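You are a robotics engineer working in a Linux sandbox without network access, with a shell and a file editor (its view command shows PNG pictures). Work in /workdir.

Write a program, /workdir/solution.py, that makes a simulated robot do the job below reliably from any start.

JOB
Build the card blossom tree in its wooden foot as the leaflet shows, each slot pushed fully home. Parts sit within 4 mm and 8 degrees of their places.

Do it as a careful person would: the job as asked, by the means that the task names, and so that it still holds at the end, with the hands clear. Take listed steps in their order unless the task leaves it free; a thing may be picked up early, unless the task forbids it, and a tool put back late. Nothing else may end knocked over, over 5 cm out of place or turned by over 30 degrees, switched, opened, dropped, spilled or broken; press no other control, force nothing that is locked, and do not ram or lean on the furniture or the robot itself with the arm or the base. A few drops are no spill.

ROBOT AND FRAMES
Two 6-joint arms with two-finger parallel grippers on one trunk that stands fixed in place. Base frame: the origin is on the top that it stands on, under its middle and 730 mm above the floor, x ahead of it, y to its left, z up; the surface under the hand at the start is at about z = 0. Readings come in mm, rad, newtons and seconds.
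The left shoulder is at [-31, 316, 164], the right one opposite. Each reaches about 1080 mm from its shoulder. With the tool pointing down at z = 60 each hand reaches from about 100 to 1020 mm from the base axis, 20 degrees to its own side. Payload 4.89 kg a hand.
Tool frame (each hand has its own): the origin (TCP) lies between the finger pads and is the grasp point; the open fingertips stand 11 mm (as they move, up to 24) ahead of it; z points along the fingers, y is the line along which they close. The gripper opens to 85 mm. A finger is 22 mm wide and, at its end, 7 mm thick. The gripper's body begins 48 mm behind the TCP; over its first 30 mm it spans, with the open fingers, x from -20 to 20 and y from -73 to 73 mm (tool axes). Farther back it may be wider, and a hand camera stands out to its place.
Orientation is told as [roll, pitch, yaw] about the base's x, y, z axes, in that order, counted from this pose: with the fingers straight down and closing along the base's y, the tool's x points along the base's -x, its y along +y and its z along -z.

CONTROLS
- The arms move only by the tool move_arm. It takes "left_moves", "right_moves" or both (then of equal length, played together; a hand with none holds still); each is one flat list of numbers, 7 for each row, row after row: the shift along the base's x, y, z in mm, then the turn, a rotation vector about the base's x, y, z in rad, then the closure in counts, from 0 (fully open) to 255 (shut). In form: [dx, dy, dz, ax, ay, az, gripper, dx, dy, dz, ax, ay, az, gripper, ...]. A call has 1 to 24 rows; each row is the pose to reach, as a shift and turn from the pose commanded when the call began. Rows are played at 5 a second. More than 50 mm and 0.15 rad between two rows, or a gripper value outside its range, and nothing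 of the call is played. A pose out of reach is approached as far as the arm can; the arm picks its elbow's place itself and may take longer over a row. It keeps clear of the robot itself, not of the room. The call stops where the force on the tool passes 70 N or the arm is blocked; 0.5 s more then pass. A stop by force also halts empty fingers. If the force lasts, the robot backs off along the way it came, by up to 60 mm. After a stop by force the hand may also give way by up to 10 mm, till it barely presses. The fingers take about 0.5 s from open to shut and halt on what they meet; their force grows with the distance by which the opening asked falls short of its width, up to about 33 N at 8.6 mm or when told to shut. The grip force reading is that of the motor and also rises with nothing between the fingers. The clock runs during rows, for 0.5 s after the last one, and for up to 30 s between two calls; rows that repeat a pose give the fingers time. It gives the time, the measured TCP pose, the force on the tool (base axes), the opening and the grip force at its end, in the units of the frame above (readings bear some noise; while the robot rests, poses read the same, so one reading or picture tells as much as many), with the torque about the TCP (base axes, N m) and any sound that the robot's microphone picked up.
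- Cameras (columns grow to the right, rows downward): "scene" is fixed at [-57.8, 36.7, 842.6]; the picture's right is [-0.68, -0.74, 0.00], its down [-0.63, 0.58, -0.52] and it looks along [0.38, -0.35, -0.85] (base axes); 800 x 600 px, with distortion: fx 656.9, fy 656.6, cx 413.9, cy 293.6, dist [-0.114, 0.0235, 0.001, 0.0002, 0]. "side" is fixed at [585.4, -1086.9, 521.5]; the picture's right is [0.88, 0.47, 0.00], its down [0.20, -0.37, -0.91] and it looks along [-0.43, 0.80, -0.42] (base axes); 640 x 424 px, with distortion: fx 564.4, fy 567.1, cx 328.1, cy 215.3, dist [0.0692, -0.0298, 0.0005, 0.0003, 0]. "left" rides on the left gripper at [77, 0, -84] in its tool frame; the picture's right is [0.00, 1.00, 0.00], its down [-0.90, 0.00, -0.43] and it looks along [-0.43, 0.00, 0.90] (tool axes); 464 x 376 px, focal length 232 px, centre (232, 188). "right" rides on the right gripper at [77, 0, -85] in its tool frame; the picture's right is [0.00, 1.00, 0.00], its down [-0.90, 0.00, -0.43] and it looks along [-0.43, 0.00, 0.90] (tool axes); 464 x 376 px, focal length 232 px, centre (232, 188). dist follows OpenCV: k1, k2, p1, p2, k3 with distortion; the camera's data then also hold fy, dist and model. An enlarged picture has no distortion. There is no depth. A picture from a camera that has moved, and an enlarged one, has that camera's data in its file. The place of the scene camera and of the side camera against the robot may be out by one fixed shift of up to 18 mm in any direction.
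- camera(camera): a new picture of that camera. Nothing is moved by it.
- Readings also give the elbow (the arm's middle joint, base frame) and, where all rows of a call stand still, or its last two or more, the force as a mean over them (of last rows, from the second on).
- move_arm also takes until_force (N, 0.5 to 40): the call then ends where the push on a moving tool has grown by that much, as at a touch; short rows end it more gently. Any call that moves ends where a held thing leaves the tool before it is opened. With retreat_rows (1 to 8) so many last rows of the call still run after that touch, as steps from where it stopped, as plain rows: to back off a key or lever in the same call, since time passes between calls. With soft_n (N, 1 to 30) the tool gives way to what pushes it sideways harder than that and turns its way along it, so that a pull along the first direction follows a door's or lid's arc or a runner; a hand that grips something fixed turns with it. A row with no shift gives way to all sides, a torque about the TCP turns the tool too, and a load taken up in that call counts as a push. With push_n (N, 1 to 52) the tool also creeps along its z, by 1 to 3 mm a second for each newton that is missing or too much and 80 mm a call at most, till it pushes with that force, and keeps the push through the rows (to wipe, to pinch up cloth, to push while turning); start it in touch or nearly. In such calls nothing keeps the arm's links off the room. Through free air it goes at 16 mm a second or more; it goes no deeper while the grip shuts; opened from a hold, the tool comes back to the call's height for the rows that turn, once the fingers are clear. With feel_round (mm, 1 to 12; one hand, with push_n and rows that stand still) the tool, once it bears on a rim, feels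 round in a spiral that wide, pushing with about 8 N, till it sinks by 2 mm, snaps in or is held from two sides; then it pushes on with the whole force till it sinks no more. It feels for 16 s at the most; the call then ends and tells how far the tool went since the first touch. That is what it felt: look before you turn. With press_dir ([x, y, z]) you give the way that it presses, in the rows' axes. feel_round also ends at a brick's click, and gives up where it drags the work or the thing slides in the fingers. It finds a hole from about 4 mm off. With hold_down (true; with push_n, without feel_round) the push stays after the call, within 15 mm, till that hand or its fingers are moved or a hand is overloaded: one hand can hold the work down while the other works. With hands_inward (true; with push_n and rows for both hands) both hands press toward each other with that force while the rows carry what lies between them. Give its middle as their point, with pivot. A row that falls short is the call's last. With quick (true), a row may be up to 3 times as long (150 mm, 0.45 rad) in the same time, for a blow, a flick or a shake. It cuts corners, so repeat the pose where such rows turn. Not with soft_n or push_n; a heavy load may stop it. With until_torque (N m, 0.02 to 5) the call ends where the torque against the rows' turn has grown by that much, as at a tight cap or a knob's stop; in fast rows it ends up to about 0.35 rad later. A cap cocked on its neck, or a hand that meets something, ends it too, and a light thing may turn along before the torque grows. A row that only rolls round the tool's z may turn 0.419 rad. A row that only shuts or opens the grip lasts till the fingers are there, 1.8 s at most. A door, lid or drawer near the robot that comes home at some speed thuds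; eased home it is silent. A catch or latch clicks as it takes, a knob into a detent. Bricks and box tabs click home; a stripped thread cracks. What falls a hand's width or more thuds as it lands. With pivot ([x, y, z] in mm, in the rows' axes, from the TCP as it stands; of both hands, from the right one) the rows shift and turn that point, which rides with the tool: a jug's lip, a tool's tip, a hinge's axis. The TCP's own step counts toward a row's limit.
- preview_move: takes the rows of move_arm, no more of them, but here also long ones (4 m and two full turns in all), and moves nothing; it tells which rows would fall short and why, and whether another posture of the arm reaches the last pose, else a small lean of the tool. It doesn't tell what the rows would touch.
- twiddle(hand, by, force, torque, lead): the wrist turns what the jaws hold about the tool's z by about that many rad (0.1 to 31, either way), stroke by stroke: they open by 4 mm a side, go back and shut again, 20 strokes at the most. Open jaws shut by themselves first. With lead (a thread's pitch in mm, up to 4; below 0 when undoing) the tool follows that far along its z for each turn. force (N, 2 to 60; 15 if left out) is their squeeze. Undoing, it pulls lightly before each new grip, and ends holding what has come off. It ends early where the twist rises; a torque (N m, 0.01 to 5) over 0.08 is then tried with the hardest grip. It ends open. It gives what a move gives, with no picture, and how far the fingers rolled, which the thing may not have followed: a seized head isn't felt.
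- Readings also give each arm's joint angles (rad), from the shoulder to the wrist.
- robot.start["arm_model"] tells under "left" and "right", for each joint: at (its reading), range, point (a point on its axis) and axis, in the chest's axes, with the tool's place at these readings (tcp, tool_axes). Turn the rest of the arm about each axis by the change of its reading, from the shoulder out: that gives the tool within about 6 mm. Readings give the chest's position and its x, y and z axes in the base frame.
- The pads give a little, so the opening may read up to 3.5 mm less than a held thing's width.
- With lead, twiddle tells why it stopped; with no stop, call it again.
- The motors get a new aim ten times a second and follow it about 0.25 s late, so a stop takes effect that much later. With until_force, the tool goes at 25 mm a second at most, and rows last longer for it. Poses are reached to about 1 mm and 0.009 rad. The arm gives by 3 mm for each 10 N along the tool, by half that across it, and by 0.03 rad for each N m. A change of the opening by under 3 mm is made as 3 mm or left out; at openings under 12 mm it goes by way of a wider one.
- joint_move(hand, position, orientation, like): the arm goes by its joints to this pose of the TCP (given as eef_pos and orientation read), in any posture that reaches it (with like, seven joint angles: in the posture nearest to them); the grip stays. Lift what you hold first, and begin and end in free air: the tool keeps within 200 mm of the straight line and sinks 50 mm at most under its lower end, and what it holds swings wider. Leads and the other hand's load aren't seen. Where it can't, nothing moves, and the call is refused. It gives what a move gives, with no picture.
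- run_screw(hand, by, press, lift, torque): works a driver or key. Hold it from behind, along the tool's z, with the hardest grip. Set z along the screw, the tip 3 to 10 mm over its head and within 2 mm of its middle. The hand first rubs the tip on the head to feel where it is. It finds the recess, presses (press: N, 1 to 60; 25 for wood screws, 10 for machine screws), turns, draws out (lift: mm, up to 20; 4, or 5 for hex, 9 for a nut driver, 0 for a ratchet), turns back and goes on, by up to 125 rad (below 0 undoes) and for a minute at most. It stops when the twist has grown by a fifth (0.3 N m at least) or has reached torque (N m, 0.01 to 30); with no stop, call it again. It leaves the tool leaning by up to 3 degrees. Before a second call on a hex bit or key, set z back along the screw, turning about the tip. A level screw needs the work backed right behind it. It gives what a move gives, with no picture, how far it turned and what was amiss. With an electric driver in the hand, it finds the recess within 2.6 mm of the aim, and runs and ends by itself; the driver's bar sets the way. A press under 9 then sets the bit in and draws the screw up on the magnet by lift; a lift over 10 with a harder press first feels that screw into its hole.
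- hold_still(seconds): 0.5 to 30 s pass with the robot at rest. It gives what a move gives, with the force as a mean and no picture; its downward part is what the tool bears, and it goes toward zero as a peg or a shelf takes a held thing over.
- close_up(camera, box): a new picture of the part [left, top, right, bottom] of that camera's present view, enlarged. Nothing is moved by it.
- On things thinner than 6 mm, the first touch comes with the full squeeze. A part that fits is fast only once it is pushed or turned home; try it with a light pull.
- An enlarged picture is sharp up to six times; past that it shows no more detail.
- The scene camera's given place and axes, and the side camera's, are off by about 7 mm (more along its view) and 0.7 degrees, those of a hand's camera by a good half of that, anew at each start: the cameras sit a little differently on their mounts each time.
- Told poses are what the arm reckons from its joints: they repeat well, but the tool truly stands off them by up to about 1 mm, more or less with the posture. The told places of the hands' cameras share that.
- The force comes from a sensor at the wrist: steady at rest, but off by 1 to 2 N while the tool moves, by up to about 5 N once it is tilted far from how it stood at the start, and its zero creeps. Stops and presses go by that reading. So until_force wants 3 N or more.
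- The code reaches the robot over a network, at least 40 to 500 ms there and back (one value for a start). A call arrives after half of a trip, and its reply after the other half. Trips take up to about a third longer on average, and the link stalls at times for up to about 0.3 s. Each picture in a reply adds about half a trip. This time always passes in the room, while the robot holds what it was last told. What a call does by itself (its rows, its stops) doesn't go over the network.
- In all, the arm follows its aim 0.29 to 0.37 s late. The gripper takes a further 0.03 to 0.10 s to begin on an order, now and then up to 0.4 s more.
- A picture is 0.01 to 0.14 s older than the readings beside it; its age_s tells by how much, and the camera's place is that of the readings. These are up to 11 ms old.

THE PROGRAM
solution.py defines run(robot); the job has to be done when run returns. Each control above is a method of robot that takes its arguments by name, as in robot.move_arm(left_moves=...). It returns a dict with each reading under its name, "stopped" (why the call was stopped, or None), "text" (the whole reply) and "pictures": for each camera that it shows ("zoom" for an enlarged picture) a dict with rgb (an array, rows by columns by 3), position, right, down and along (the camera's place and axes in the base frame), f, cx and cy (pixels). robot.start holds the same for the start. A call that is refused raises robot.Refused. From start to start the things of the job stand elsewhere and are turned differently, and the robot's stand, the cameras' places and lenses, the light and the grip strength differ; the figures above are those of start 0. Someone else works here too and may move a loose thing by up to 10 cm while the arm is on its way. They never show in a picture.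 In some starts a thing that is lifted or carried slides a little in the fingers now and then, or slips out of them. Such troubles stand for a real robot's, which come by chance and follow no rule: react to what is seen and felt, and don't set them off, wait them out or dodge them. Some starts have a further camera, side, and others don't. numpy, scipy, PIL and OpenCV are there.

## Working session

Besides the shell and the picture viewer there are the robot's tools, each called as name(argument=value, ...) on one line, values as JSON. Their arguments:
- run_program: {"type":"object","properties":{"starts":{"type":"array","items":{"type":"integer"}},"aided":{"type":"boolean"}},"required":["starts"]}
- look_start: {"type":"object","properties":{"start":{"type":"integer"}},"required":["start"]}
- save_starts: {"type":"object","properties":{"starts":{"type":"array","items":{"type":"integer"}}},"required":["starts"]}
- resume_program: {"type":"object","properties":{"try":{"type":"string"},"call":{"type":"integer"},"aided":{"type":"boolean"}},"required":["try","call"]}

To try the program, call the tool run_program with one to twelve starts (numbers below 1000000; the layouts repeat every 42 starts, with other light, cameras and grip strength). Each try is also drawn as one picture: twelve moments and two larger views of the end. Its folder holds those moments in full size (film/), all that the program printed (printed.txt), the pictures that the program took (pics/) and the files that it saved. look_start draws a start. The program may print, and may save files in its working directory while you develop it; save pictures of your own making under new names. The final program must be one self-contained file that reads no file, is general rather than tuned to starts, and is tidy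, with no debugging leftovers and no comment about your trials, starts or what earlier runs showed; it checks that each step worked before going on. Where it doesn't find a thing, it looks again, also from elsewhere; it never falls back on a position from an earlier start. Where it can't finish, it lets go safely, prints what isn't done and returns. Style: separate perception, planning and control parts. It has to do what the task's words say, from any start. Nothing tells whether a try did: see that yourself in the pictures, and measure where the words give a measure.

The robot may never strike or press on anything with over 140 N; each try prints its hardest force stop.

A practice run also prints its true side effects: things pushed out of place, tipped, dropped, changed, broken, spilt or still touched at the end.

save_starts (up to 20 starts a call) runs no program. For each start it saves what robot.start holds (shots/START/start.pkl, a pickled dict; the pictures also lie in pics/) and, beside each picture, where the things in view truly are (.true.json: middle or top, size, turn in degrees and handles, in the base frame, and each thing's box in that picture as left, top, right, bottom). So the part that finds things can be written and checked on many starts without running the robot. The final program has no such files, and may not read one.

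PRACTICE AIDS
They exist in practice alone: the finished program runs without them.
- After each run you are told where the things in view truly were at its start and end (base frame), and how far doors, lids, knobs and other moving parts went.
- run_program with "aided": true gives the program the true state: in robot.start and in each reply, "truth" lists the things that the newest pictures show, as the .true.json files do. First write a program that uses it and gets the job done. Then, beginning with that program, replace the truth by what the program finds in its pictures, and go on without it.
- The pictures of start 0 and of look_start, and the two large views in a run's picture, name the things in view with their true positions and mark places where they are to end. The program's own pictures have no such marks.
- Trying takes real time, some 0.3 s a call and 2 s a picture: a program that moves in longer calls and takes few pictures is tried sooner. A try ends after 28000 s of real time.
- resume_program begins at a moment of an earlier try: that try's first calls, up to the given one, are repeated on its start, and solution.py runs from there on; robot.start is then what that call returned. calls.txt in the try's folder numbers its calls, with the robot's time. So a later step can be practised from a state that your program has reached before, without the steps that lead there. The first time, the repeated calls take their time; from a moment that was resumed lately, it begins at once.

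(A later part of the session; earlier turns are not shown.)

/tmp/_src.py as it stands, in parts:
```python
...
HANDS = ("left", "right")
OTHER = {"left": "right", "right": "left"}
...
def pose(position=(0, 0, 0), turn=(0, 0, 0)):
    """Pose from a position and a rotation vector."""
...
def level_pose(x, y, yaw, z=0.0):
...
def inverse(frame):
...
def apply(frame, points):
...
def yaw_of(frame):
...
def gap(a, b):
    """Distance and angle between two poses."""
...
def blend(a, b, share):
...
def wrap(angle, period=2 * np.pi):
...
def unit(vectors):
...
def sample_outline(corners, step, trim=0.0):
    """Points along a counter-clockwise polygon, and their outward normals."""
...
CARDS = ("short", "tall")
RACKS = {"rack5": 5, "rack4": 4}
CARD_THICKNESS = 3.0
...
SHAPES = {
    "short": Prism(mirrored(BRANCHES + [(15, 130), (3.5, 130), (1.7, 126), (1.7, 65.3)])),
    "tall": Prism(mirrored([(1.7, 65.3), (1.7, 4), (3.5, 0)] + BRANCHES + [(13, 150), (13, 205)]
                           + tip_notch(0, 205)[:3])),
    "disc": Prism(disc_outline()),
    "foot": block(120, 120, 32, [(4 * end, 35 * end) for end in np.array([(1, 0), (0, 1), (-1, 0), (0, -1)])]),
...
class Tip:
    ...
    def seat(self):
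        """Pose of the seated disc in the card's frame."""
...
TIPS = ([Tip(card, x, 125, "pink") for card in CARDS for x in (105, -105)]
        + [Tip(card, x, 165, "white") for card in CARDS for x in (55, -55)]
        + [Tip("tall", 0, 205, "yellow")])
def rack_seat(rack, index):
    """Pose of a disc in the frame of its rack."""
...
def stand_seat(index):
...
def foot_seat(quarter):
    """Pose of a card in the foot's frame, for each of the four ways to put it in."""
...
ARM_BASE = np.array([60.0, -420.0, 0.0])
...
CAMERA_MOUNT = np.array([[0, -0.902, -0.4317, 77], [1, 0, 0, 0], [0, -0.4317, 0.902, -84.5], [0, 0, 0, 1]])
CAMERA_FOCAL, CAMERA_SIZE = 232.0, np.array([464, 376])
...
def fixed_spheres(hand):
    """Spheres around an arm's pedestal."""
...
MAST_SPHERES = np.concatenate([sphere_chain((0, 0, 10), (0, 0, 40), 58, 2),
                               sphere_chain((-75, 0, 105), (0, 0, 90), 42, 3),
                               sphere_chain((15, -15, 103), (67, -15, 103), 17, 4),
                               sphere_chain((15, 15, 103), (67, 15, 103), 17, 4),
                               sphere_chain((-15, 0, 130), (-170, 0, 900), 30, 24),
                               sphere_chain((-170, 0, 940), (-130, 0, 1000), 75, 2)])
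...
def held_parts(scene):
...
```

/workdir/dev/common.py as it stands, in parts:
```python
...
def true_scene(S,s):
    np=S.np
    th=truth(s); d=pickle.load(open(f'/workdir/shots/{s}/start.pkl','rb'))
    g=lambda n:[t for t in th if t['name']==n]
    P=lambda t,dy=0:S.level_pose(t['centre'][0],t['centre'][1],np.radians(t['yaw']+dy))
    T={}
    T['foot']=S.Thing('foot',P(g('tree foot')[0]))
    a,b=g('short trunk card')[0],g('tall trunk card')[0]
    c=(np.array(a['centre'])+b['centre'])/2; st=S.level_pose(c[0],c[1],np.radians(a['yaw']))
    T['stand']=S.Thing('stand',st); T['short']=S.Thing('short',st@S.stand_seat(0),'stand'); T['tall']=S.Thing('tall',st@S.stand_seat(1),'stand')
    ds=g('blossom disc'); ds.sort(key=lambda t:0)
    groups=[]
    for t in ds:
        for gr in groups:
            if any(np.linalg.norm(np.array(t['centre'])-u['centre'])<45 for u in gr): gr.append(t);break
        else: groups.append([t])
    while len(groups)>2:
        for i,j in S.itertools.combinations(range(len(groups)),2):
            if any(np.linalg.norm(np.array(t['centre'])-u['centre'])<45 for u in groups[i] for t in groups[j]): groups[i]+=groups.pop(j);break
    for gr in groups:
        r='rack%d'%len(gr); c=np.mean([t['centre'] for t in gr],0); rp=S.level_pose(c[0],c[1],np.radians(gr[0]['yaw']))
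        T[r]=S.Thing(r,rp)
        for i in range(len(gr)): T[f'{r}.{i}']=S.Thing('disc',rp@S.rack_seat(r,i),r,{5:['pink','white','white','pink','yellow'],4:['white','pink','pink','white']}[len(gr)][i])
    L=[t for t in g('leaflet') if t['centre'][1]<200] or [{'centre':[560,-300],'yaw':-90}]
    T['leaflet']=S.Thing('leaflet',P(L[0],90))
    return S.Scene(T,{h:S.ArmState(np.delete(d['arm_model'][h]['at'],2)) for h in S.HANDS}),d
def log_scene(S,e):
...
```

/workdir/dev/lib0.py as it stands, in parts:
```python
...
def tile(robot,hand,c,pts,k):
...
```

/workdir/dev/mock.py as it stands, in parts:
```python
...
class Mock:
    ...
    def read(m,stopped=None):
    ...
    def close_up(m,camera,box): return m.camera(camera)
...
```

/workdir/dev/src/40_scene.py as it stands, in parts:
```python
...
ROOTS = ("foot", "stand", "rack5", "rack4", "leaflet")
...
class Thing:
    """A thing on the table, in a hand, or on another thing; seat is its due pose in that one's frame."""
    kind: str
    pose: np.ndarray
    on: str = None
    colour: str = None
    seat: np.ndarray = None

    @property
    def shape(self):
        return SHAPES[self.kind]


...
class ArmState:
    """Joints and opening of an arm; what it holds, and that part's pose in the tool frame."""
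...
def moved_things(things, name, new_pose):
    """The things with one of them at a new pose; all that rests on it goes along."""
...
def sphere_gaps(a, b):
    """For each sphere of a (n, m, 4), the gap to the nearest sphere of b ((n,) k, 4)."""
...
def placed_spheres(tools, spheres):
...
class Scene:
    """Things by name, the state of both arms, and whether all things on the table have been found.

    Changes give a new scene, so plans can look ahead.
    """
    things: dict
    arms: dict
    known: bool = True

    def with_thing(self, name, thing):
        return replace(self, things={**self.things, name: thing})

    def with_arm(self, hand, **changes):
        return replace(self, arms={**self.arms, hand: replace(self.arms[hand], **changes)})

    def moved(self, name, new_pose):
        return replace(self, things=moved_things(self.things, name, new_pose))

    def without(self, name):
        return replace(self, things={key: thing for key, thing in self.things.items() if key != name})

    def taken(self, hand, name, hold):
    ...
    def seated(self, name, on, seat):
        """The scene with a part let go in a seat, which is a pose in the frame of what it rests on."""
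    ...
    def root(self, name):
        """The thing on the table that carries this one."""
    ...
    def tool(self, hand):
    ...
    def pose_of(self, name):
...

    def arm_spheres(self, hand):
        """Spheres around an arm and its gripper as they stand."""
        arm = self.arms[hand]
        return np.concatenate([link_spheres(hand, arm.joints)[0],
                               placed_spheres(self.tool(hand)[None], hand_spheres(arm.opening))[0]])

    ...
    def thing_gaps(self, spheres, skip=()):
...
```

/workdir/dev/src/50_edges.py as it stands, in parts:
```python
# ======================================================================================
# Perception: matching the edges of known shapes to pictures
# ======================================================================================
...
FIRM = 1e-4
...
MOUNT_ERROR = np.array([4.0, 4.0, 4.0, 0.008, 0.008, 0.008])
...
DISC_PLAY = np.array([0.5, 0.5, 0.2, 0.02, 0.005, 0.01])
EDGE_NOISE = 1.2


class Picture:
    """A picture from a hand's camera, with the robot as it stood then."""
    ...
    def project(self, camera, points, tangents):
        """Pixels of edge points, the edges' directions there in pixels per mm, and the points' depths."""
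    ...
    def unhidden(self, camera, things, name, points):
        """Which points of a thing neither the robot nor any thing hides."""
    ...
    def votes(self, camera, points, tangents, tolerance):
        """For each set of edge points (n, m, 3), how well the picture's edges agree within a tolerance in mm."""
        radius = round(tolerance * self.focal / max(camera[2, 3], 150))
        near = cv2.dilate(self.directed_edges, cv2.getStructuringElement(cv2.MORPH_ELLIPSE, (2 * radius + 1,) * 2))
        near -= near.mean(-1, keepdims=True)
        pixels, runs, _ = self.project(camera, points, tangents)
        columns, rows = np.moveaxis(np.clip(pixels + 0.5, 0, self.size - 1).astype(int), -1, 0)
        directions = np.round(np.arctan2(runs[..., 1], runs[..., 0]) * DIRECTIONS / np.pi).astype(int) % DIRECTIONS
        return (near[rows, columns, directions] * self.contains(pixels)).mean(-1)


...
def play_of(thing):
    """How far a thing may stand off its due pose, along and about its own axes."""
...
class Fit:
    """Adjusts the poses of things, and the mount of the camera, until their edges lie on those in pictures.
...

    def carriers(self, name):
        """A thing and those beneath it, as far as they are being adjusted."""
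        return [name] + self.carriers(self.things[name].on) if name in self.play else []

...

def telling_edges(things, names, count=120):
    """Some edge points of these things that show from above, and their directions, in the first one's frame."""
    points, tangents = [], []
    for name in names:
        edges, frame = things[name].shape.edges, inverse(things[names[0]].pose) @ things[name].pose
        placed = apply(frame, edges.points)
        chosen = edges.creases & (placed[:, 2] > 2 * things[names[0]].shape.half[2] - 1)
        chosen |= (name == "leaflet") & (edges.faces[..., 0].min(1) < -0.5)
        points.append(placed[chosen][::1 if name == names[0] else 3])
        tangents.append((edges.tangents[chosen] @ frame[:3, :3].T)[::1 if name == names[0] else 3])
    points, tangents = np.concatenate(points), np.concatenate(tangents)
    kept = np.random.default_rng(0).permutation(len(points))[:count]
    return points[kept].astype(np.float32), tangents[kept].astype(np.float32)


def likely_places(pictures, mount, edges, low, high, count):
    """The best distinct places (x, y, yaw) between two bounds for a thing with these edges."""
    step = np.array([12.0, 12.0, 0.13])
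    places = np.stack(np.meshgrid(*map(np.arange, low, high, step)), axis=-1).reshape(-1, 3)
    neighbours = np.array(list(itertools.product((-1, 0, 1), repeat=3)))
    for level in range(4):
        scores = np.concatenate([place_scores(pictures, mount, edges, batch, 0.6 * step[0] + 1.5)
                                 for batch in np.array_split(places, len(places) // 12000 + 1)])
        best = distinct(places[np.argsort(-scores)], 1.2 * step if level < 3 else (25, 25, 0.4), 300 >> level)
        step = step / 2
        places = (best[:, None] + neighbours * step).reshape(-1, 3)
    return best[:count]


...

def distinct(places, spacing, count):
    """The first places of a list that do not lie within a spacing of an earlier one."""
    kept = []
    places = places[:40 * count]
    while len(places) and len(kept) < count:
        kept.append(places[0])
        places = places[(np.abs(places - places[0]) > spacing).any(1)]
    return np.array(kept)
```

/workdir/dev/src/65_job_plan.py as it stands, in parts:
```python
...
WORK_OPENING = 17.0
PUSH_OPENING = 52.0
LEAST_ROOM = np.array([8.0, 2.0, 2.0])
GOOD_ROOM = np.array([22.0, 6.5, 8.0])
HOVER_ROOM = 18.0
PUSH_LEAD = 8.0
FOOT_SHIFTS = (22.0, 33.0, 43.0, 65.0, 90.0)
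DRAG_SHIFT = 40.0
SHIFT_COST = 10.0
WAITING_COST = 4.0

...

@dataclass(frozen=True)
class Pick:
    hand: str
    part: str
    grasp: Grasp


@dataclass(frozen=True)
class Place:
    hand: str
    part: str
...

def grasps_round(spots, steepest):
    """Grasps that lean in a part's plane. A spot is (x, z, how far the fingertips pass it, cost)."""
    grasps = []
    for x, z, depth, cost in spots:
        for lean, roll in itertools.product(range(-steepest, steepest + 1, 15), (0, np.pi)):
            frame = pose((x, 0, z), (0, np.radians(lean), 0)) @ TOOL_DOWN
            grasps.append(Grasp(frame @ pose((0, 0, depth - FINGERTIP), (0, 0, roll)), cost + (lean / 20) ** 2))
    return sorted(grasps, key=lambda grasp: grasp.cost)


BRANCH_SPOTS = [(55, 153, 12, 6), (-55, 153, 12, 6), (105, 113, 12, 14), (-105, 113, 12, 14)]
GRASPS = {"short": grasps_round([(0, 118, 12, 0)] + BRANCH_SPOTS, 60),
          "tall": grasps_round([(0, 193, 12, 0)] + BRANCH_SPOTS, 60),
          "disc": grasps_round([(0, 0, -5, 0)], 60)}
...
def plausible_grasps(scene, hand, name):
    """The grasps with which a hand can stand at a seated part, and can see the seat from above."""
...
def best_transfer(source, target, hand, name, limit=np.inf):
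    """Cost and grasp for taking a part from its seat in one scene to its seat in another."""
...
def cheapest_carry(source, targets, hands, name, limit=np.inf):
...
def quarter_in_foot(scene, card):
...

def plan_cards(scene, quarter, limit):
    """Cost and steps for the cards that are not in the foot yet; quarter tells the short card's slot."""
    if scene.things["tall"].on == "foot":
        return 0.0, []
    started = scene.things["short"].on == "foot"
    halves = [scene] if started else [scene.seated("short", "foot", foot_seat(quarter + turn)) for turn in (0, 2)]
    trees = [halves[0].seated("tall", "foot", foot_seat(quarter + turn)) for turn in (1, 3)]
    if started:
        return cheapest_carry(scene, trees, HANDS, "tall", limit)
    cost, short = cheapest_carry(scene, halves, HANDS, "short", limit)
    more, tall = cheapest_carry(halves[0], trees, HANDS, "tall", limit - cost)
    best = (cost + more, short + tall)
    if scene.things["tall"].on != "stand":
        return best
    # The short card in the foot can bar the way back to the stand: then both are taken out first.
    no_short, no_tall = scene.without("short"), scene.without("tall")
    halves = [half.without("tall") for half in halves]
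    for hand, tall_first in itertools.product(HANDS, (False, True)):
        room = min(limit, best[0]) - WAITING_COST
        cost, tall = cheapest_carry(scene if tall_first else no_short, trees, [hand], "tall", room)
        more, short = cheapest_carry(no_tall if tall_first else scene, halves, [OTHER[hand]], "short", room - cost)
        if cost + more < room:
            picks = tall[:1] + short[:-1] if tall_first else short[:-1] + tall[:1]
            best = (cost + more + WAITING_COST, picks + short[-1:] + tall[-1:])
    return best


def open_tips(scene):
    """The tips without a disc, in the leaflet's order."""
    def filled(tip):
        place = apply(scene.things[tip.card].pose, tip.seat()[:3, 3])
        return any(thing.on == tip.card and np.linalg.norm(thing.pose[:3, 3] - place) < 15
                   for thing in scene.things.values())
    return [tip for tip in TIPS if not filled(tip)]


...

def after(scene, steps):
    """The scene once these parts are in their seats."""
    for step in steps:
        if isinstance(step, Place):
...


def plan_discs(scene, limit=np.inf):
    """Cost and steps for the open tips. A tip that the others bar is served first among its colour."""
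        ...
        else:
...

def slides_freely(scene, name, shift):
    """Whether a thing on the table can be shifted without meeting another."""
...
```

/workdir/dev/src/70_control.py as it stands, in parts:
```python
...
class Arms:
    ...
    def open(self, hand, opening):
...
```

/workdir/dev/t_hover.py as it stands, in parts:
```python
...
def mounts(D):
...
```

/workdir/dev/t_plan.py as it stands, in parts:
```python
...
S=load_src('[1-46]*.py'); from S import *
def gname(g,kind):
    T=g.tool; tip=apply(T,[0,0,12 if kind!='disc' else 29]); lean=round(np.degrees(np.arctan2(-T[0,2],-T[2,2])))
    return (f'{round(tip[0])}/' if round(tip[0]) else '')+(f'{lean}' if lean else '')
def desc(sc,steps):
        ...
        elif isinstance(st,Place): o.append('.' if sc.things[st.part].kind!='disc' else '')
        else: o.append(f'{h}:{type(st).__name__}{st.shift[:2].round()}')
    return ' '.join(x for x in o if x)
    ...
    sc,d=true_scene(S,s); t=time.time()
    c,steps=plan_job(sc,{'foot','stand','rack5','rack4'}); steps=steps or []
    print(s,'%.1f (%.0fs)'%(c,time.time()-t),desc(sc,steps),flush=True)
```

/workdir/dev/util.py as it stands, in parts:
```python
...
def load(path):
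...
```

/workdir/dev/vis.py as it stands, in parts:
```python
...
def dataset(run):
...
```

```bash
cd /workdir/dev; cp src/65_job_plan.py /tmp/65_old.py; python - <<'E'
import re
s=open('src/65_job_plan.py').read()
a=s.index('PUSH_OPENING'); b=s.index('LEAST_ROOM')
s=s[:a]+s[b:]
s=s.replace('''PUSH_LEAD = 8.0
FOOT_SHIFTS = (22.0, 33.0, 43.0, 65.0, 90.0)
DRAG_SHIFT = 40.0
SHIFT_COST = 10.0
''','''LONGEST_DRAG = 42.0
WIDEST_TWIST = 0.35
DRAG_COST = 8.0
FAIR_COST = 20.0
''')
a=s.index('@dataclass(frozen=True)\nclass PushFoot'); b=s.index('def grasps_round')
s=s[:a]+'''@dataclass(frozen=True)
class Drag:
    """Draws a thing over the table to a goal, by a part that sits in it."""
    hand: str
    part: str
    grasp: Grasp
    goal: np.ndarray


'''+s[b:]
s=s.replace('''grasps_round([(0, 118, 12, 0)] + BRANCH_SPOTS, 60)''','''grasps_round([(0, 110, 19, 0), (0, 118, 12, 1.5)] + BRANCH_SPOTS, 60)''')
s=s.replace('''grasps_round([(0, 193, 12, 0)] + BRANCH_SPOTS, 60)''','''grasps_round([(0, 185, 19, 0), (0, 193, 12, 1.5)] + BRANCH_SPOTS, 60)''')
a=s.index('def plan_cards'); b=s.index('def open_tips')
s=s[:a]+'''def dragged(scene, name, goal):
    return scene if goal is None else scene.moved(name, goal)


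def after(scene, steps):
    """The scene once these steps are done."""
    for step in steps:
        if isinstance(step, Place):
            scene = scene.seated(step.part, step.on, step.seat)
        elif isinstance(step, Drag):
            scene = scene.moved(scene.root(step.part), step.goal)
    return scene


def plan_drag(scene, name, goal, hands=HANDS):
    """Cost and steps for drawing a thing on the table to a goal, if it has one."""
    if goal is None:
        return 0.0, []
    way = goal[:3, 3] - scene.things[name].pose[:3, 3]
    parts = [part for part, thing in scene.things.items() if thing.on == name]
    if not parts:
        return np.inf, []
    handle = "tall" if "tall" in parts else max(parts, key=lambda part: scene.things[part].pose[:3, 3] @ way)
    moved = scene.moved(name, goal)
    cost, grasp, hand = min((best_transfer(scene, moved, hand, handle, 8.0) + (hand,) for hand in hands), key=cost_of)
    return DRAG_COST + cost / 2, [Drag(hand, handle, grasp, goal)]


def plan_cards(scene, quarter, goal, limit):
    """Cost and steps for the cards that are not in the foot yet, and for drawing the foot to its goal.

    quarter tells the short card's slot.
    """
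    if scene.things["tall"].on == "foot":
        return plan_drag(scene, "foot", goal)
    started = scene.things["short"].on == "foot"
    halves = [scene] if started else [scene.seated("short", "foot", foot_seat(quarter + turn)) for turn in (0, 2)]
    half = dragged(halves[0], "foot", goal)
    trees = [half.seated("tall", "foot", foot_seat(quarter + turn)) for turn in (1, 3)]

    def short_card(source, targets, hands, room):
        cost, steps = (0.0, []) if started else cheapest_carry(source, targets, hands, "short", room)
        more, drag = plan_drag(after(source, steps), "foot", goal, hands) if cost < room else (0.0, [])
        return cost + more, steps + drag

    cost, tall = cheapest_carry(half, trees, HANDS, "tall", limit)
    more, short = short_card(scene, halves, HANDS, limit - cost)
    best = (cost + more, short + tall)
    if started or held_parts(scene):
        return best
    # The short card in the foot can bar the way back to the stand: then both are taken out first.
    no_short, no_tall = scene.without("short"), scene.without("tall")
    halves = [half.without("tall") for half in halves]
    for hand, tall_first in itertools.product(HANDS, (False, True)):
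        room = min(limit, best[0]) - WAITING_COST
        cost, tall = cheapest_carry(scene if tall_first else no_short, trees, [hand], "tall", room)
        more, short = short_card(no_tall if tall_first else scene, halves, [OTHER[hand]], room - cost)
        if cost + more < room:
            picks = tall[:1] + short[:1] if tall_first else short[:1] + tall[:1]
            best = (cost + more + WAITING_COST, picks + short[1:] + tall[1:])
    return best


'''+s[b:]
a=s.index('def after(scene, steps):\n    """The scene once these parts'); b=s.index('def plan_discs')
s=s[:a]+s[b:]
a=s.index('def slides_freely')
s=s[:a]+'''def free_goals(scene, name, distances, directions, twists=(0,)):
    """Poses close to its home to which a thing can be drawn over the table without meeting another."""
    group = scene.group(name)
    outline, _ = sample_outline(SHAPES[name].footprint[:, :2], 12.0)
    spheres = [np.c_[outline, np.tile((20.0, 2.0), (len(outline), 1))]]
    spheres += [placed_spheres((inverse(scene.things[name].pose) @ scene.things[part].pose)[None],
                               scene.things[part].shape.spheres())[0] for part in group if part != name]
    robot = np.concatenate([MAST_SPHERES] + [fixed_spheres(hand) for hand in HANDS])
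    for distance, direction, twist in itertools.product(distances, directions, twists):
        goal = scene.things[name].seat @ level_pose(distance * np.cos(direction), distance * np.sin(direction), twist)
        passed = placed_spheres(np.array([blend(scene.things[name].pose, goal, 0.5), goal]), np.concatenate(spheres))
        if min(scene.thing_gaps(passed, group).min(), sphere_gaps(passed, robot).min()) > 6:
            yield goal


def free_rack(scene, rack):
    """Steps after which each disc of a rack can be taken."""
    def open_to_a_hand(then):
        return all(any(np.isfinite(best_transfer(then, then, hand, disc)[0]) for hand in HANDS)
                   for disc in then.group(rack) if disc != rack)

    if not held_parts(scene) and not open_to_a_hand(scene):
        for goal in free_goals(scene, rack, [LONGEST_DRAG], (np.pi / 2, -np.pi / 2)):
            cost, steps = plan_drag(scene, rack, goal)
            if np.isfinite(cost) and open_to_a_hand(after(scene, steps)):
                return steps
    return []


def with_cards_in(scene, quarter):
    """The scene as it will be once both cards are in the foot."""
    for turn, card in enumerate(CARDS):
        if scene.things[card].on != "foot":
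            scene = scene.seated(card, "foot", foot_seat(quarter + turn))
    return scene


def roomy_foot_goals(scene, quarter):
    """Some goals for the foot, the first of which leave the hands most ways to reach the tree's tips."""
    def ways(goal):
        tree = with_cards_in(scene.moved("foot", goal), quarter)
        tips = [tip for tip in open_tips(tree) if tip.colour == "pink"] or open_tips(tree)
        trials = [tree.with_thing("trial", Thing("disc", np.eye(4))).seated("trial", tip.card, tip.seat()) for tip in tips]
        return min((sum(len(plausible_grasps(trial, hand, "trial")) for hand in HANDS) for trial in trials), default=1)

    def distance_from_arm(goal):
        return np.linalg.norm(goal[:3, 3] - ARM_BASE)

    goals = free_goals(scene, "foot", (LONGEST_DRAG / 2, LONGEST_DRAG), np.arange(16) * np.pi / 8,
                       (0, WIDEST_TWIST, -WIDEST_TWIST))
    rated = [(ways(goal), goal) for goal in sorted(goals, key=distance_from_arm, reverse=True)[:36]]
    return [goal for count, goal in sorted(rated, key=cost_of, reverse=True) if count][:12]


def plan_job(scene):
    """The steps that finish the tree, or None. Things that stand too tight are drawn aside a little."""
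    opening = []
    for rack in RACKS:
        opening += free_rack(after(scene, opening), rack)
    scene = after(scene, opening)
    quarters = [quarter_in_foot(scene, "short")] if scene.things["short"].on == "foot" else [0, 1]
    best_cost, best_steps = 1000.0, None

    def foot_goals():
        yield None
        for number, goal in enumerate(roomy_foot_goals(scene, quarters[0]) if best_cost > FAIR_COST else ()):
            if best_cost > FAIR_COST + DRAG_COST + 2 * number - 6:
                yield goal

    def stand_goals():
        yield None
        if best_cost > FAIR_COST + 2 * DRAG_COST:
            yield from free_goals(scene, "stand", [LONGEST_DRAG], np.arange(8) * np.pi / 4)

    trees = []
    for goal in foot_goals():
        for quarter in quarters:
            spent = plan_discs(with_cards_in(dragged(scene, "foot", goal), quarter), best_cost)[0]
            if spent < best_cost:
                trees.append((spent, quarter, goal))
                cost, steps = plan_cards(scene, quarter, goal, best_cost - spent)
                if spent + cost < best_cost:
                    best_cost, best_steps = spent + cost, steps
    for stand_goal in list(stand_goals())[1:]:
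        drag_cost, drag = plan_drag(scene, "stand", stand_goal)
        for spent, quarter, goal in sorted(trees, key=cost_of)[:6]:
            if spent + drag_cost < best_cost:
                cost, steps = plan_cards(after(scene, drag), quarter, goal, best_cost - spent - drag_cost)
                if spent + drag_cost + cost < best_cost:
                    best_cost, best_steps = spent + drag_cost + cost, drag + steps
    if best_steps is not None:
        best_steps = opening + best_steps + plan_discs(after(scene, best_steps))[1]
    for cached in (access, plausible_grasps, lowest_heading):
        cached.cache_clear()
    return best_cost, best_steps
'''
open('src/65_job_plan.py','w').write(s)

s=open('common.py').read()
s=s.replace("    return S.Scene(T,{h:S.ArmState(np.delete","    for n in S.ROOTS: T[n]=S.replace(T[n],seat=T[n].pose)\n    for i,c in enumerate(S.CARDS): T[c]=S.replace(T[c],seat=S.stand_seat(i))\n    for r in S.RACKS:\n        for i in range(S.RACKS[r]): T[f'{r}.{i}']=S.replace(T[f'{r}.{i}'],seat=S.rack_seat(r,i))\n    return S.Scene(T,{h:S.ArmState(np.delete")
open('common.py','w').write(s)
s=open('t_plan.py').read()
s=s.replace("plan_job(sc,{'foot','stand','rack5','rack4'})","plan_job(sc)").replace("else: o.append(f'{h}:{type(st).__name__}{st.shift[:2].round()}')","else: r=after(sc,steps[:steps.index(st)] if 0 else steps[:[x is st for x in steps].index(True)]).root(st.part); P=sc.things[r].pose; o.append(f'{h}:{r}{(st.goal-P)[:2,3].round()}{round(np.degrees(wrap(yaw_of(st.goal)-yaw_of(P))))}'+gname(st.grasp,sc.things[st.part].kind).join('()'))")
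s=s.replace("T=g.tool; tip=apply(T,[0,0,12 if kind!='disc' else 29]);","T=g.tool; deep=kind!='disc' and abs(apply(T,[0,0,5])[0])<0.01 and round(apply(T,[0,0,5])[2]) in (110,185); tip=apply(T,[0,0,5 if deep else 12 if kind!='disc' else 29]);").replace("return (f'{round(tip[0])}/'","return 'D'*int(deep)+(f'{round(tip[0])}/'")
open('t_plan.py','w').write(s)
E
export OMP_NUM_THREADS=1 OPENBLAS_NUM_THREADS=1; (python t_plan.py 0 2 4 5 8 22 1 3 6 > /tmp/plan_a.txt 2>&1 &) ; timeout 560 python t_plan.py 23 24 31 35 37 40 20 12 > /tmp/plan_b.txt 2>&1; sleep 5; cat /tmp/plan_a.txt /tmp/plan_b.txt
```

```text
0 21.6 (10s) Rs15 . L:foot[42. -3.]-20(D) RtD . L15 L-15 L-15 L-15 L L15 L-15 L-15 L-15
2 24.2 (10s) Ls-30 RtD15 . L:foot[15. 39.]20(D) . L15 L15 L L15 L L L L15 L-15
4 21.9 (9s) RtD-15 LsD-15 . L:foot[36. 21.]20(D) . L L L-15 L-15 L L15 L-15 L-15 L
5 19.5 (8s) Rs30 . R:foot[26. 33.]-20(D) RtD . L L L L-15 L L L15 L-15 L
8 23.1 (9s) Rs30 . L:foot[42.  2.]-20(D) RtD . L15 R-30 L15 L L L15 L L L
22 22.9 (9s) Rs30 . Lt-55/-30 . L15 L L15 L-15 L L L15 L15 L
1 15.7 (6s) Ls-55/-30 . RtD . R L L L L L L L L
3 11.6 (5s) Ls-30 . RtD . L15 L15 L-15 L L L L15 L15 L
6 17.5 (4s) Rs30 . RtD-45 . L L15 L-30 L-15 L L L15 L L
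23 22.2 (13s) Rs30 . R:foot[38. 19.]-20(D) RtD . L L15 L-15 L-15 L L L-15 L-15 L-15
24 26.0 (16s) Ls-55/-30 . L:foot[39. 15.]-20(D) RtD . L15 L15 L-15 L-15 L L15 L15 L-15 L-15
31 41.3 (25s) R:stand[36. 22.]0(D15) Lt-55/-30 RsD15 . R:foot[31. 29.]-20(D15) . L15 L L-15 L-15 L L L15 L-15 L-15
35 35.0 (50s) R:stand[ 20. -37.]0(D30) Rs30 . L:foot[40. 13.]20(D) RtD . L L15 L L-15 L L L-15 L45 L
37 19.9 (7s) Rs-15 . R:foot[37. 19.]20(D) RtD . L15 L15 L15 L-15 L L L15 L-15 L
40 33.3 (23s) Ls-55/-30 RtD-15 . L:foot[31. 28.]-20(D) . L L-15 L L L L L L-30 L
20 20.4 (7s) Rs30 . RtD . L15 R-15 R L15 L15 R R L15 L-30
12 18.3 (4s) Ls-55/-30 . RtD . L15 L15 L-30 L-15 L L L L15 L
```

```bash
cd /workdir/dev; export OMP_NUM_THREADS=1 OPENBLAS_NUM_THREADS=1
(python t_plan.py 7 9 10 11 13 14 15 16 17 18 19 21 25 26 27 28 29 30 32 33 34 38 39 41 > /tmp/plan_a.txt 2>&1 &)
python - <<'E'
import pickle,numpy as np
np.set_printoptions(precision=1,suppress=True,linewidth=200)
for run in ('018_start27','018_start14','018_start28'):
    M=pickle.load(open(f'/workdir/runs/{run}/moves.pkl','rb')); o=[]
    for i,m in enumerate(M):
        if 'insert' in m['by'] and 'insert' not in M[i+1]['by']:
            j=i
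            while 'insert' in M[j]['by']: j-=1
            o.append(f"{m['got'][2,3]-m['aim'][2,3]-2:.1f}/{(m['force']-M[j]['force'])[2]:.1f}{'S' if m['stopped'] else ''}")
    print(run,' '.join(o))
for run in ('018_start2','018_start31','018_start40','018_start35','018_start27'):
    M=pickle.load(open(f'/workdir/runs/{run}/moves.pkl','rb'))
    print(run,[(m['by'][3] if m['by'][1]=='<genexpr>' else m['by'][1],m['force']) for m in M if ('push_foot' in m['by'] or 'drag' in m['by']) and 'travel' not in m['by'] and np.linalg.norm((m['aim']-m['before'])[:2,3])>15 ])
E
```

```text
018_start27 -1.8/-0.6 -0.6/2.9 -0.1/1.2S -1.0/1.6 -0.7/2.2 0.1/4.4 -0.5/1.1S -0.0/4.0 0.1/0.8S -2.3/-1.4 -0.1/3.4 0.6/1.7S 0.9/1.0S
018_start14 0.2/0.7S 0.0/5.3 -2.4/-0.2 -2.1/-1.6 -2.0/0.2 -2.6/-0.9 -2.8/-0.1 -1.9/-0.5
018_start28 -0.2/1.5S 0.2/5.7 -2.1/-0.7 -1.5/-0.4 -1.8/0.0 -2.0/-0.3 -2.4/-1.4 -1.8/0.0
018_start2 []
018_start31 [('slide', array([ 0. , -7.7,  4.1])), ('slide', array([-0.3, -1.4,  0.9]))]
018_start40 [('slide', array([ 1.1, -0.4,  0.9]))]
018_start35 []
018_start27 []
```

```bash
cd /workdir/dev; export OMP_NUM_THREADS=1 OPENBLAS_NUM_THREADS=1; cat /tmp/plan_a.txt | cut -c1-110; python - <<'E'
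s=open('src/50_edges.py').read()
# group score, search in any plane
s=s.replace('''    def carriers(self, name):''','''    def score(self, names):
        """The share of these things' edges that were found; it counts for less where few are in view."""
        return sum(self.support[name] * self.shown[name] for name in names) / (sum(map(self.shown.get, names)) + 20)

    def carriers(self, name):''')
s=s.replace("radius = round(tolerance * self.focal / max(camera[2, 3], 150))","radius = round(tolerance * self.focal / max(abs(camera[2, 3]), 150))")
a=s.index('def likely_places'); b=s.index('def distinct')
s=s[:a]+'''def likely_places(views, edges, low, high, count):
    """The best distinct places (x, y, yaw) between two bounds for a thing with these edges.

    A view is a picture and the pose of its camera.
    """
    step = np.array([12.0, 12.0, 0.13])
    places = np.stack(np.meshgrid(*map(np.arange, low, high, step)), axis=-1).reshape(-1, 3)
    neighbours = np.array(list(itertools.product((-1, 0, 1), repeat=3)))
    for level in range(4):
        used = [column[:120 if level else 60] for column in edges]
        scores = np.concatenate([place_scores(views, used, batch, 0.6 * step[0] + 1.5)
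                                 for batch in np.array_split(places, len(places) // 12000 + 1)])
        best = distinct(places[np.argsort(-scores)], 1.2 * step if level < 3 else (25, 25, 0.4), 300 >> level)
        step = step / 2
        places = (best[:, None] + neighbours * step).reshape(-1, 3)
    return best[:count]


def place_scores(views, edges, places, tolerance):
    turns = np.swapaxes(Rotation.from_euler("z", places[:, 2:]).as_matrix(), 1, 2)
    points = edges[0] @ turns + (places * (1, 1, 0))[:, None]
    return sum(picture.votes(camera, points, edges[1] @ turns, tolerance) for picture, camera in views)


'''+s[b:]
s=s.replace('def telling_edges(things, names, count=120):\n    """Some edge points of these things that show from above, and their directions, in the first one\'s frame."""','def telling_edges(things, names):\n    """Edge points of these things that show from above, and their directions, shuffled, in the first one\'s frame."""')
s=s.replace('''    kept = np.random.default_rng(0).permutation(len(points))[:count]
    return points[kept].astype(np.float32), tangents[kept].astype(np.float32)''','''    order = np.random.default_rng(0).permutation(len(points))
    return points[order], tangents[order]''')
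open('src/50_edges.py','w').write(s)

s=open('src/40_scene.py').read()
s=s.replace('''    """A thing on the table, in a hand, or on another thing; seat is its due pose in that one's frame."""''','''    """A thing on the table, in a hand, or on another thing.

    seat is its due pose in the frame of what it rests on; on the table, that is where it was found.
    """''')
s=s.replace('''    """Things by name, the state of both arms, and whether all things on the table have been found.

    Changes give a new scene, so plans can look ahead.
    """
    things: dict
    arms: dict
    known: bool = True
''','''    """Things by name, the state of both arms, and whether all things on the table have been found.

    least_room is the gap that plans leave to an arm's links, its gripper and its load.
    Changes give a new scene, so plans can look ahead.
    """
    things: dict
    arms: dict
    known: bool = True
    least_room: tuple = (8.0, 2.0, 2.0)
''')
s=s.replace('''    def arm_spheres(self, hand):''','''    def posed_things(self):
        """The things, with those in a hand at the poses that the hands give them."""
        return {name: replace(thing, pose=self.pose_of(name)) for name, thing in self.things.items()}

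    def arm_spheres(self, hand):''')
open('src/40_scene.py','w').write(s)
E
cat > src/55_sight.py <<'E'


# ======================================================================================
# Perception: finding the things
# ======================================================================================

TABLE_AREA = ((-20, -760), (520, 330))
LEAFLET_AREA = ((420, -520, -0.45), (680, 100, 0.45))
NEARBY = np.array([130.0, 130.0, 0.8])
FROM_AFAR, FROM_NEAR = (6, 4, 2.5, 1.5, 0.8, 0.4), (2.5, 1.5, 0.8, 0.4)
SURE_SCORE, LEAST_SCORE = 0.5, 0.3
UPPER_MIDDLE = np.array([77, 0, 387, 251])
IN_FINGERS = np.array([10.0, 0.3, 10.0, 0.003, 0.2, 0.003])
FACE_ON = pose(turn=(np.pi / 2, 0, 0))
DISC_FACE = np.array([(radius * np.sin(a), 0, radius * np.cos(a))
                      for radius in (6, 12, 18) for a in np.linspace(-1.7, 1.7, 9)])


def unpacked_kit():
    """All things with the parts that they hold at first, far off the table until they are found."""
    away = pose((-5000, 0, 0))
    things = {root: Thing(root, away) for root in ROOTS}
    for index, card in enumerate(CARDS):
        things[card] = Thing(card, away @ stand_seat(index), "stand", seat=stand_seat(index))
    for rack, count in RACKS.items():
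        for index in range(count):
            seat = rack_seat(rack, index)
            things[f"disc {index + 1} of {rack}"] = Thing("disc", away @ seat, rack, seat=seat)
    return things


def overlaps_another(things, root):
    centre = apply(things[root].pose, (0, 0, 15))
    return any(SHAPES[other].distance(apply(inverse(things[other].pose), centre)) < 25
               for other in ROOTS if other != root)


def disc_tint(fit, name):
    """How red and how yellow a disc looks in the pictures of a fit."""
    frame, samples = fit.things[name].pose, [np.zeros((1, 3))]
    for index, picture in enumerate(fit.pictures):
        camera = fit.camera(index)
        facing = unit(apply(inverse(frame), camera[:3, 3]))[1]
        points = apply(frame, DISC_FACE + (0, np.sign(facing) * CARD_THICKNESS / 2, 0))
        points = points[picture.unhidden(camera, fit.things, name, points) & (abs(facing) > 0.2)]
        columns, rows = np.round(picture.project(camera, points, points)[0]).astype(int).T
        samples.append(picture.colours[rows, columns])
    return np.median(np.concatenate(samples), axis=0)[1:]


def coloured(fit):
    """The things of a fit, with the discs sorted into the colours that the tips take."""
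    tints = {name: disc_tint(fit, name) for name, thing in fit.things.items() if thing.kind == "disc"}
    yellow = max(tints, key=lambda name: tints[name][1] - 0.4 * tints[name][0])
    order = sorted(set(tints) - {yellow}, key=lambda name: -tints[name][0]) + [yellow]
    return {**fit.things, **{name: replace(fit.things[name], colour=tip.colour) for name, tip in zip(order, TIPS)}}


class Sight:
    """Takes pictures with the hands' cameras, and tells from them where things are."""

    def __init__(self, robot):
        self.robot = robot
        self.mounts = {hand: np.eye(4) for hand in HANDS}
        self.mount_play = dict.fromkeys(HANDS, MOUNT_ERROR)

    def picture(self, scene, hand, box=None):
        if box is None:
            return Picture(self.robot.camera(camera=hand)["pictures"][hand], hand, scene)
        return Picture(self.robot.close_up(camera=hand, box=box.tolist())["pictures"]["zoom"], hand, scene)

    def picture_of(self, scene, hand, names):
        """A picture that is enlarged to these things."""
        points = np.concatenate([apply(scene.pose_of(name), scene.things[name].shape.edges.points) for name in names])
        local = apply(inverse(scene.tool(hand) @ CAMERA_MOUNT), points)
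        shares = local[:, :2] / np.maximum(local[:, 2:], 30) * CAMERA_FOCAL / CAMERA_SIZE + 0.5
        low, high = np.clip(shares.min(0) - 0.04, 0, 1), np.clip(shares.max(0) + 0.04, 0, 1)
        half = max((high - low).max() / 2, 0.1)
        middle = np.clip((low + high) / 2, half, 1 - half)
        box = np.r_[(middle - half) * CAMERA_SIZE, (middle + half) * CAMERA_SIZE]
        return self.picture(scene, hand, box if half < 0.47 else None)

    def fit(self, things, names, pictures, spreads):
        hand = pictures[0].hand
        play = {name: play_of(things[name]) for name in names}
        return Fit(things, play, pictures, self.mounts[hand], self.mount_play[hand]).run(spreads)

    def search(self, scene, root, pictures, low, high, turns=(0,)):
        """The best score for a thing with its parts between two bounds (x, y, yaw), and its pose there."""
        things, group = scene.posed_things(), scene.group(root)
        views = [(picture, picture.told @ self.mounts[picture.hand]) for picture in pictures]
        found = [(0.0, things[root].pose)]
        for (x, y, yaw), turn in itertools.product(likely_places(views, telling_edges(things, group), low, high, 3), turns):
            placed = moved_things(things, root, level_pose(x, y, yaw + turn))
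            if not overlaps_another(placed, root):
                fit = self.fit(placed, group, pictures, FROM_AFAR[:-1])
                found.append((fit.score(group), fit.things[root].pose))
        return max(found, key=lambda option: option[0])

    def find_anywhere(self, scene, root, pictures):
        """The scene with a thing found anywhere on the table, or None."""
        period = np.pi / 2 if root == "foot" else np.pi
        first_yaw = yaw_of(scene.things[root].pose) - period / 2
        bounds = np.c_[TABLE_AREA, (first_yaw, first_yaw + period)]
        turns = (0, np.pi) if root == "stand" and not scene.known else (0,)
        score, place = self.search(scene, root, pictures, *(LEAFLET_AREA if root == "leaflet" else bounds), turns)
        return scene.found_at(root, place) if score > LEAST_SCORE else None

    def calibrate(self, scene, hand, pictures):
        """Finds how a camera sits on its hand, and with that the exact places and the colours of the things."""
        fit = self.fit(scene.posed_things(), [name for name in scene.things if name != "leaflet"], pictures, FROM_AFAR)
        self.mounts[hand], self.mount_play[hand] = fit.mount, np.full(6, FIRM)
        plain = any(thing.kind == "disc" and thing.colour is None for thing in scene.things.values())
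        return replace(scene, things=coloured(fit) if plain else fit.things)

    def glance(self, scene, hand):
        """The scene with those things found anew that a wide picture shows to have left their places."""
        pictures = [self.picture(scene, hand)]
        for root in ROOTS:
            group, frame = scene.group(root), scene.things[root].pose
            fit = self.fit(scene.posed_things(), group, pictures, FROM_NEAR[:-1])
            if fit.shown[root] > 60 and fit.score(group) < SURE_SCORE:
                middle = np.r_[frame[:2, 3], yaw_of(frame)]
                score, place = self.search(scene, root, pictures, middle - NEARBY, middle + NEARBY)
                if score > max(fit.score(group), LEAST_SCORE) + 0.12 and gap(place, frame)[0] > 3:
                    scene = scene.found_at(root, place)
        return scene

    def look(self, scene, hand, root):
        """A fit of a thing and its parts to an enlarged picture."""
        group = scene.group(root)
        return self.fit(scene.posed_things(), group, [self.picture_of(scene, hand, group)], FROM_NEAR)

    def held_pose(self, scene, viewer, part, root):
        """The pose of a part that may have slid in the other hand's fingers, measured against a thing; or None."""
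        things, group = scene.posed_things(), scene.group(root)
        pictures = [self.picture_of(scene, viewer, group + [part]), self.picture_of(scene, viewer, [part])]
        steady = {name: 0.3 * play_of(things[name]) if name != root else np.full(6, FIRM) for name in group}
        mount = Fit(things, steady, pictures[:1], self.mounts[viewer], 0.4 * MOUNT_ERROR).run(FROM_NEAR).mount
        edges = things[part].shape.edges
        plane = things[part].pose @ pose(things[part].shape.centre) @ FACE_ON
        into = inverse(plane) @ things[part].pose
        order = np.random.default_rng(0).permutation(np.flatnonzero(edges.creases))
        outline = apply(into, edges.points[order]), edges.tangents[order] @ into[:3, :3].T
        views = [(pictures[0], inverse(plane) @ pictures[0].told @ mount)]
        places = likely_places(views, outline, (-36, -36, -0.52), (37, 37, 0.53), 3)
        fits = []
        for x, y, turn in [(0, 0, 0)] + [(x, y, turn + more) for x, y, turn in places for more in (0, -0.25, 0.25)]:
            slid = {**things, part: replace(things[part], pose=plane @ level_pose(x, y, turn) @ into)}
            fits.append(Fit(slid, {part: IN_FINGERS}, pictures, mount).run(FROM_NEAR))
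        best = max(fits, key=lambda fit: fit.score([part]))
        return best.things[part].pose if best.score([part]) > LEAST_SCORE else None
E
python - <<'E'
s=open('/workdir/dev/src/40_scene.py').read()
s=s.replace('''    def without(self, name):''','''    def found_at(self, name, place):
        """The scene with a thing at a new place on the table, which is its home from now on."""
        scene = self.moved(name, place)
        return scene.with_thing(name, replace(scene.things[name], seat=place))

    def without(self, name):''')
open('/workdir/dev/src/40_scene.py','w').write(s)
E
cat > t_survey.py <<'E'
from vis import *
for run in sys.argv[1:]:
    D=dataset(run); true=next(sc for e,sc,p in D if sc.things).things
    first=next(i for i,(e,_,_) in enumerate(D) if e['root'])
    P=[p for e,sc,p in D[:8]]; sight=S.Sight(None); sc=S.Scene(S.unpacked_kit(),D[0][1].arms,known=False); t=time.time(); o=[]
    _s=sight.fit; sco=[]
    def fit(things,names,*a): f=_s(things,names,*a); sco.append(round(f.score(names),2)); return f
    sight.fit=fit
    for root in ('rack5','rack4','stand','foot','leaflet'):
        sco.clear(); sc=sight.find_anywhere(sc,root,P[::2]) or sc; per={'foot':np.pi/2,'stand':7}.get(root,np.pi)
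        d=S.inverse(true[root].pose)@sc.things[root].pose; o.append(f"{root}:{np.linalg.norm(d[:2,3]):.0f}/{np.degrees(S.wrap(S.yaw_of(d),per)):.0f}{[float(x) for x in sorted(sco)[::-1][:2]]}")
    t1=time.time()-t
    sc=sight.calibrate(sc,'left',[p for e,_,p in D[:first] if e['hand']=='left'])
    print(run[4:],round(t1),round(time.time()-t-t1),*o,''.join(t.colour[0] for t in sc.things.values() if t.colour),flush=True)
E
python t_survey.py 014_start11 018_start27 018_start14 018_start28 018_start35
```

```text
7 13.6 (5s) Ls-30 . RtD . L L L-15 L-15 L L L L15 L-30
9 14.9 (6s) Ls-30 . RtD . L15 L15 L R-30 L L L15 L15 L
10 13.3 (4s) Rs30 . RtD . L15 L L L-15 L L L15 L-15 L
11 12.6 (7s) Ls-30 . RtD . L15 L15 L-15 L-15 L L L15 L15 L-15
13 10.6 (7s) Ls-30 . LtD . L15 L15 L L L L L L15 L
14 10.8 (6s) Ls-30 . LtD . L15 L15 L-15 L-15 L L L L15 L
15 10.5 (5s) Ls-30 . RtD . L L L-15 L L L L L-15 L
16 11.6 (7s) Ls-30 . RtD . L15 L15 L-15 L-15 L L L15 L15 L
17 10.9 (5s) Ls-30 . RtD . L L15 L L-15 L L L L L-15
18 13.2 (6s) Ls-30 . RtD . L15 L15 L L L15 L15 L-15 L-15 L
19 13.4 (6s) RtD LsD . . L-15 L-15 R-30 L-15 L L L L L
21 12.0 (5s) Ls-30 . RtD . L15 L15 L L-15 L L L-15 L-15 L
25 14.5 (5s) Rs30 . RtD . R L15 L L R L L L15 L-15
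26 15.9 (4s) Rs-30 . RtD . L15 R-15 L L-15 L R L15 L-15 L-15
27 10.9 (5s) L:rack5[42. -6.]0() Ls-30 . RtD . L15 L15 L-15 L L L L L15 L
28 12.2 (5s) Ls-30 . LtD-15 . L15 L L15 L-15 L L L L15 L
start11 31 5 rack5:1/0[0.68, 0.67] rack4:5352/85[] stand:1/0[0.62, 0.61] foot:1/-0[0.68, 0.32] leaflet:3/-0[0.58, 0.36] ppppywwww
start27 26 5 rack5:0/0[0.64, 0.63] rack4:1/0[0.67, 0.67] stand:2/-0[0.59, 0.59] foot:1/-0[0.7, 0.7] leaflet:2/-0[0.6, 0.37] pwwpywppw
start14 31 7 rack5:1/0[0.66, 0.51] rack4:5318/-90[0.3] stand:3/0[0.56, 0.55] foot:2/-0[0.67, 0.28] leaflet:2/-0[0.6, 0.45] yppppwwww
start28 29 4 rack5:1/-0[0.66, 0.52] rack4:1/-0[0.64] stand:3/-0[0.54, 0.54] foot:1/-0[0.7, 0.7] leaflet:4/-1[0.56, 0.43] ypwwpwppw
start35 24 4 rack5:2/0[0.68, 0.68] rack4:5173/81[] stand:1/0[0.55, 0.51] foot:1/0[0.7, 0.36] leaflet:2/-0[0.63, 0.41] yppppwwww
```

```bash
cd /workdir/dev; export OMP_NUM_THREADS=1 OPENBLAS_NUM_THREADS=1; python - <<'E'
s=open('src/50_edges.py').read()
s=s.replace('''def likely_places(views, edges, low, high, count):
    """The best distinct places (x, y, yaw) between two bounds for a thing with these edges.

    A view is a picture and the pose of its camera.
    """
    step = np.array([12.0, 12.0, 0.13])
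    places = np.stack(np.meshgrid(*map(np.arange, low, high, step)), axis=-1).reshape(-1, 3)
''','''def grid_of_places(low, high):
    """Places (x, y, yaw) between two bounds."""
    return np.stack(np.meshgrid(*map(np.arange, low, high, SEARCH_STEP)), axis=-1).reshape(-1, 3)


def likely_places(views, edges, places):
    """The three best places on and between those of a grid for a thing with these edges.

    A view is a picture and the pose of its camera.
    """
    step = SEARCH_STEP
''')
s=s.replace("return best[:count]","return best[:3]").replace("EDGE_NOISE = 1.2\n","EDGE_NOISE = 1.2\nSEARCH_STEP = np.array([12.0, 12.0, 0.13])\n")
open('src/50_edges.py','w').write(s)
s=open('src/55_sight.py').read()
a=s.index('def overlaps_another'); b=s.index('def disc_tint')
s=s[:a]+'''def vacant(things, root, places):
    """Those places at which no other thing stands."""
    centres = np.c_[places[:, :2], np.full(len(places), 15.0)]
    gaps = [SHAPES[other].distance(apply(inverse(things[other].pose), centres)) for other in ROOTS if other != root]
    return places[np.min(gaps, axis=0) > 25]


'''+s[b:]
a=s.index('        for (x, y, yaw), turn in itertools.product(likely'); b=s.index('        return max(found')
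s=s[:a]+'''        places = likely_places(views, telling_edges(things, group), vacant(things, root, grid_of_places(low, high)))
        for (x, y, yaw), turn in itertools.product(places, turns):
            fit = self.fit(moved_things(things, root, level_pose(x, y, yaw + turn)), group, pictures, FROM_AFAR[:-1])
            found.append((fit.score(group), fit.things[root].pose))
'''+s[b:]
s=s.replace("likely_places(views, outline, (-36, -36, -0.52), (37, 37, 0.53), 3)","likely_places(views, outline, grid_of_places((-36, -36, -0.52), (37, 37, 0.53)))")
open('src/55_sight.py','w').write(s)
s=open('t_survey.py').read()
s=s.replace("{[float(x) for x in sorted(sco)[::-1][:2]]}","{[float(x) for x in (sco[:2] if root=='stand' else sco)]}")
s=s.replace("    print(run[4:]","    f=_s(sc.things,[],P,()); f.pictures=P; f.slack=[np.eye(4)]*8; T=np.array([S.disc_tint(f,n) for n,t in sc.things.items() if t.kind=='disc']); C=np.array([t.colour for t in sc.things.values() if t.colour]); o.append(' '.join(f'{c[0]}{T[C==c].min(0).round(2)}{T[C==c].max(0).round(2)}' for c in ('pink','white','yellow')))\n    print(run[4:]")
open('t_survey.py','w').write(s)
E
(python t_survey.py 018_start20 018_start31 018_start2 018_start40 > /tmp/a.txt 2>&1 &); python t_survey.py 014_start11 018_start27 018_start14 018_start28 018_start35; cat /tmp/a.txt
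```

```text
start11 37 7 rack5:1/0[0.67, 0.68, 0.51] rack4:1/0[0.69, 0.69, 0.51] stand:1/0[0.62, 0.58] foot:1/-0[0.68, 0.31, 0.33] leaflet:3/-0[0.58, 0.27, 0.36] p[0.32 0.21][0.35 0.26] w[0.05 0.1 ][0.07 0.15] y[0.19 0.6 ][0.19 0.6 ] pwwpywppw
start27 34 7 rack5:0/0[0.63, 0.64, 0.5] rack4:1/0[0.67, 0.67, 0.5] stand:2/-0[0.59, 0.57] foot:1/-0[0.7, 0.7, 0.31] leaflet:2/-0[0.6, 0.37, 0.33] p[0.4  0.27][0.42 0.31] w[0.13 0.15][0.16 0.19] y[0.27 0.63][0.27 0.63] pwwpywppw
start14 36 7 rack5:1/0[0.66, 0.51, 0.51] rack4:5318/-90[0.3, 0.3, 0.29] stand:3/0[0.55, 0.51] foot:2/-0[0.67, 0.23, 0.28] leaflet:2/-0[0.6, 0.45, 0.38] p[0.07 0.1 ][0.34 0.22] w[0. 0.][0. 0.] y[0.2  0.55][0.2  0.55] yppppwwww
start28 30 5 rack5:1/-0[0.66, 0.51, 0.52] rack4:1/-0[0.64, 0.47, 0.5] stand:3/-0[0.54, 0.46] foot:1/-0[0.7, 0.7, 0.27] leaflet:4/-1[0.56, 0.4, 0.43] p[0.32 0.18][0.35 0.2 ] w[0.07 0.08][0.08 0.1 ] y[0.19 0.53][0.19 0.53] ypwwpwppw
start35 33 7 rack5:2/0[0.68, 0.68, 0.51] rack4:1/-0[0.65, 0.65, 0.47] stand:1/0[0.17, 0.17] foot:1/0[0.7, 0.36, 0.32] leaflet:2/-0[0.63, 0.41, 0.37] p[0.36 0.22][0.39 0.27] w[0.1  0.12][0.13 0.14] y[0.21 0.53][0.21 0.53] ypwwpwppw
start20 35 5 rack5:1/0[0.66, 0.66, 0.52] rack4:1/-0[0.64, 0.46, 0.32] stand:4/-6[0.24, 0.23] foot:2/0[0.63, 0.63, 0.33] leaflet:160/-2[0.55, 0.25, 0.35] p[0.36 0.21][0.41 0.26] w[0.11 0.13][0.14 0.17] y[0.2  0.44][0.2  0.44] ypwwpwppw
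start31 35 8 rack5:1/-0[0.66, 0.5, 0.52] rack4:1/0[0.66, 0.46, 0.46] stand:2/-0[0.6, 0.53] foot:0/0[0.7, 0.35, 0.34] leaflet:0/0[0.59, 0.33, 0.37] p[0.34 0.18][0.38 0.27] w[0.08 0.06][0.13 0.13] y[0.21 0.57][0.21 0.57] pwwpywppw
start2 36 8 rack5:1/0[0.62, 0.48, 0.49] rack4:1/-0[0.63, 0.29, 0.3] stand:2/1[0.53, 0.51] foot:1/0[0.67, 0.29, 0.3] leaflet:1/-1[0.57, 0.33, 0.33] p[0.36 0.21][0.41 0.31] w[0.1 0.1][0.16 0.18] y[0.26 0.67][0.26 0.67] pwwpywppw
start40 34 9 rack5:2/0[0.64, 0.49, 0.56] rack4:1/-0[0.65, 0.65, 0.51] stand:2/0[0.56, 0.57] foot:2/-0[0.67, 0.31, 0.32] leaflet:4/-1[0.54, 0.35, 0.36] p[0.32 0.23][0.38 0.27] w[0.09 0.16][0.11 0.17] y[0.21 0.59][0.21 0.59] pwwpywppw
```

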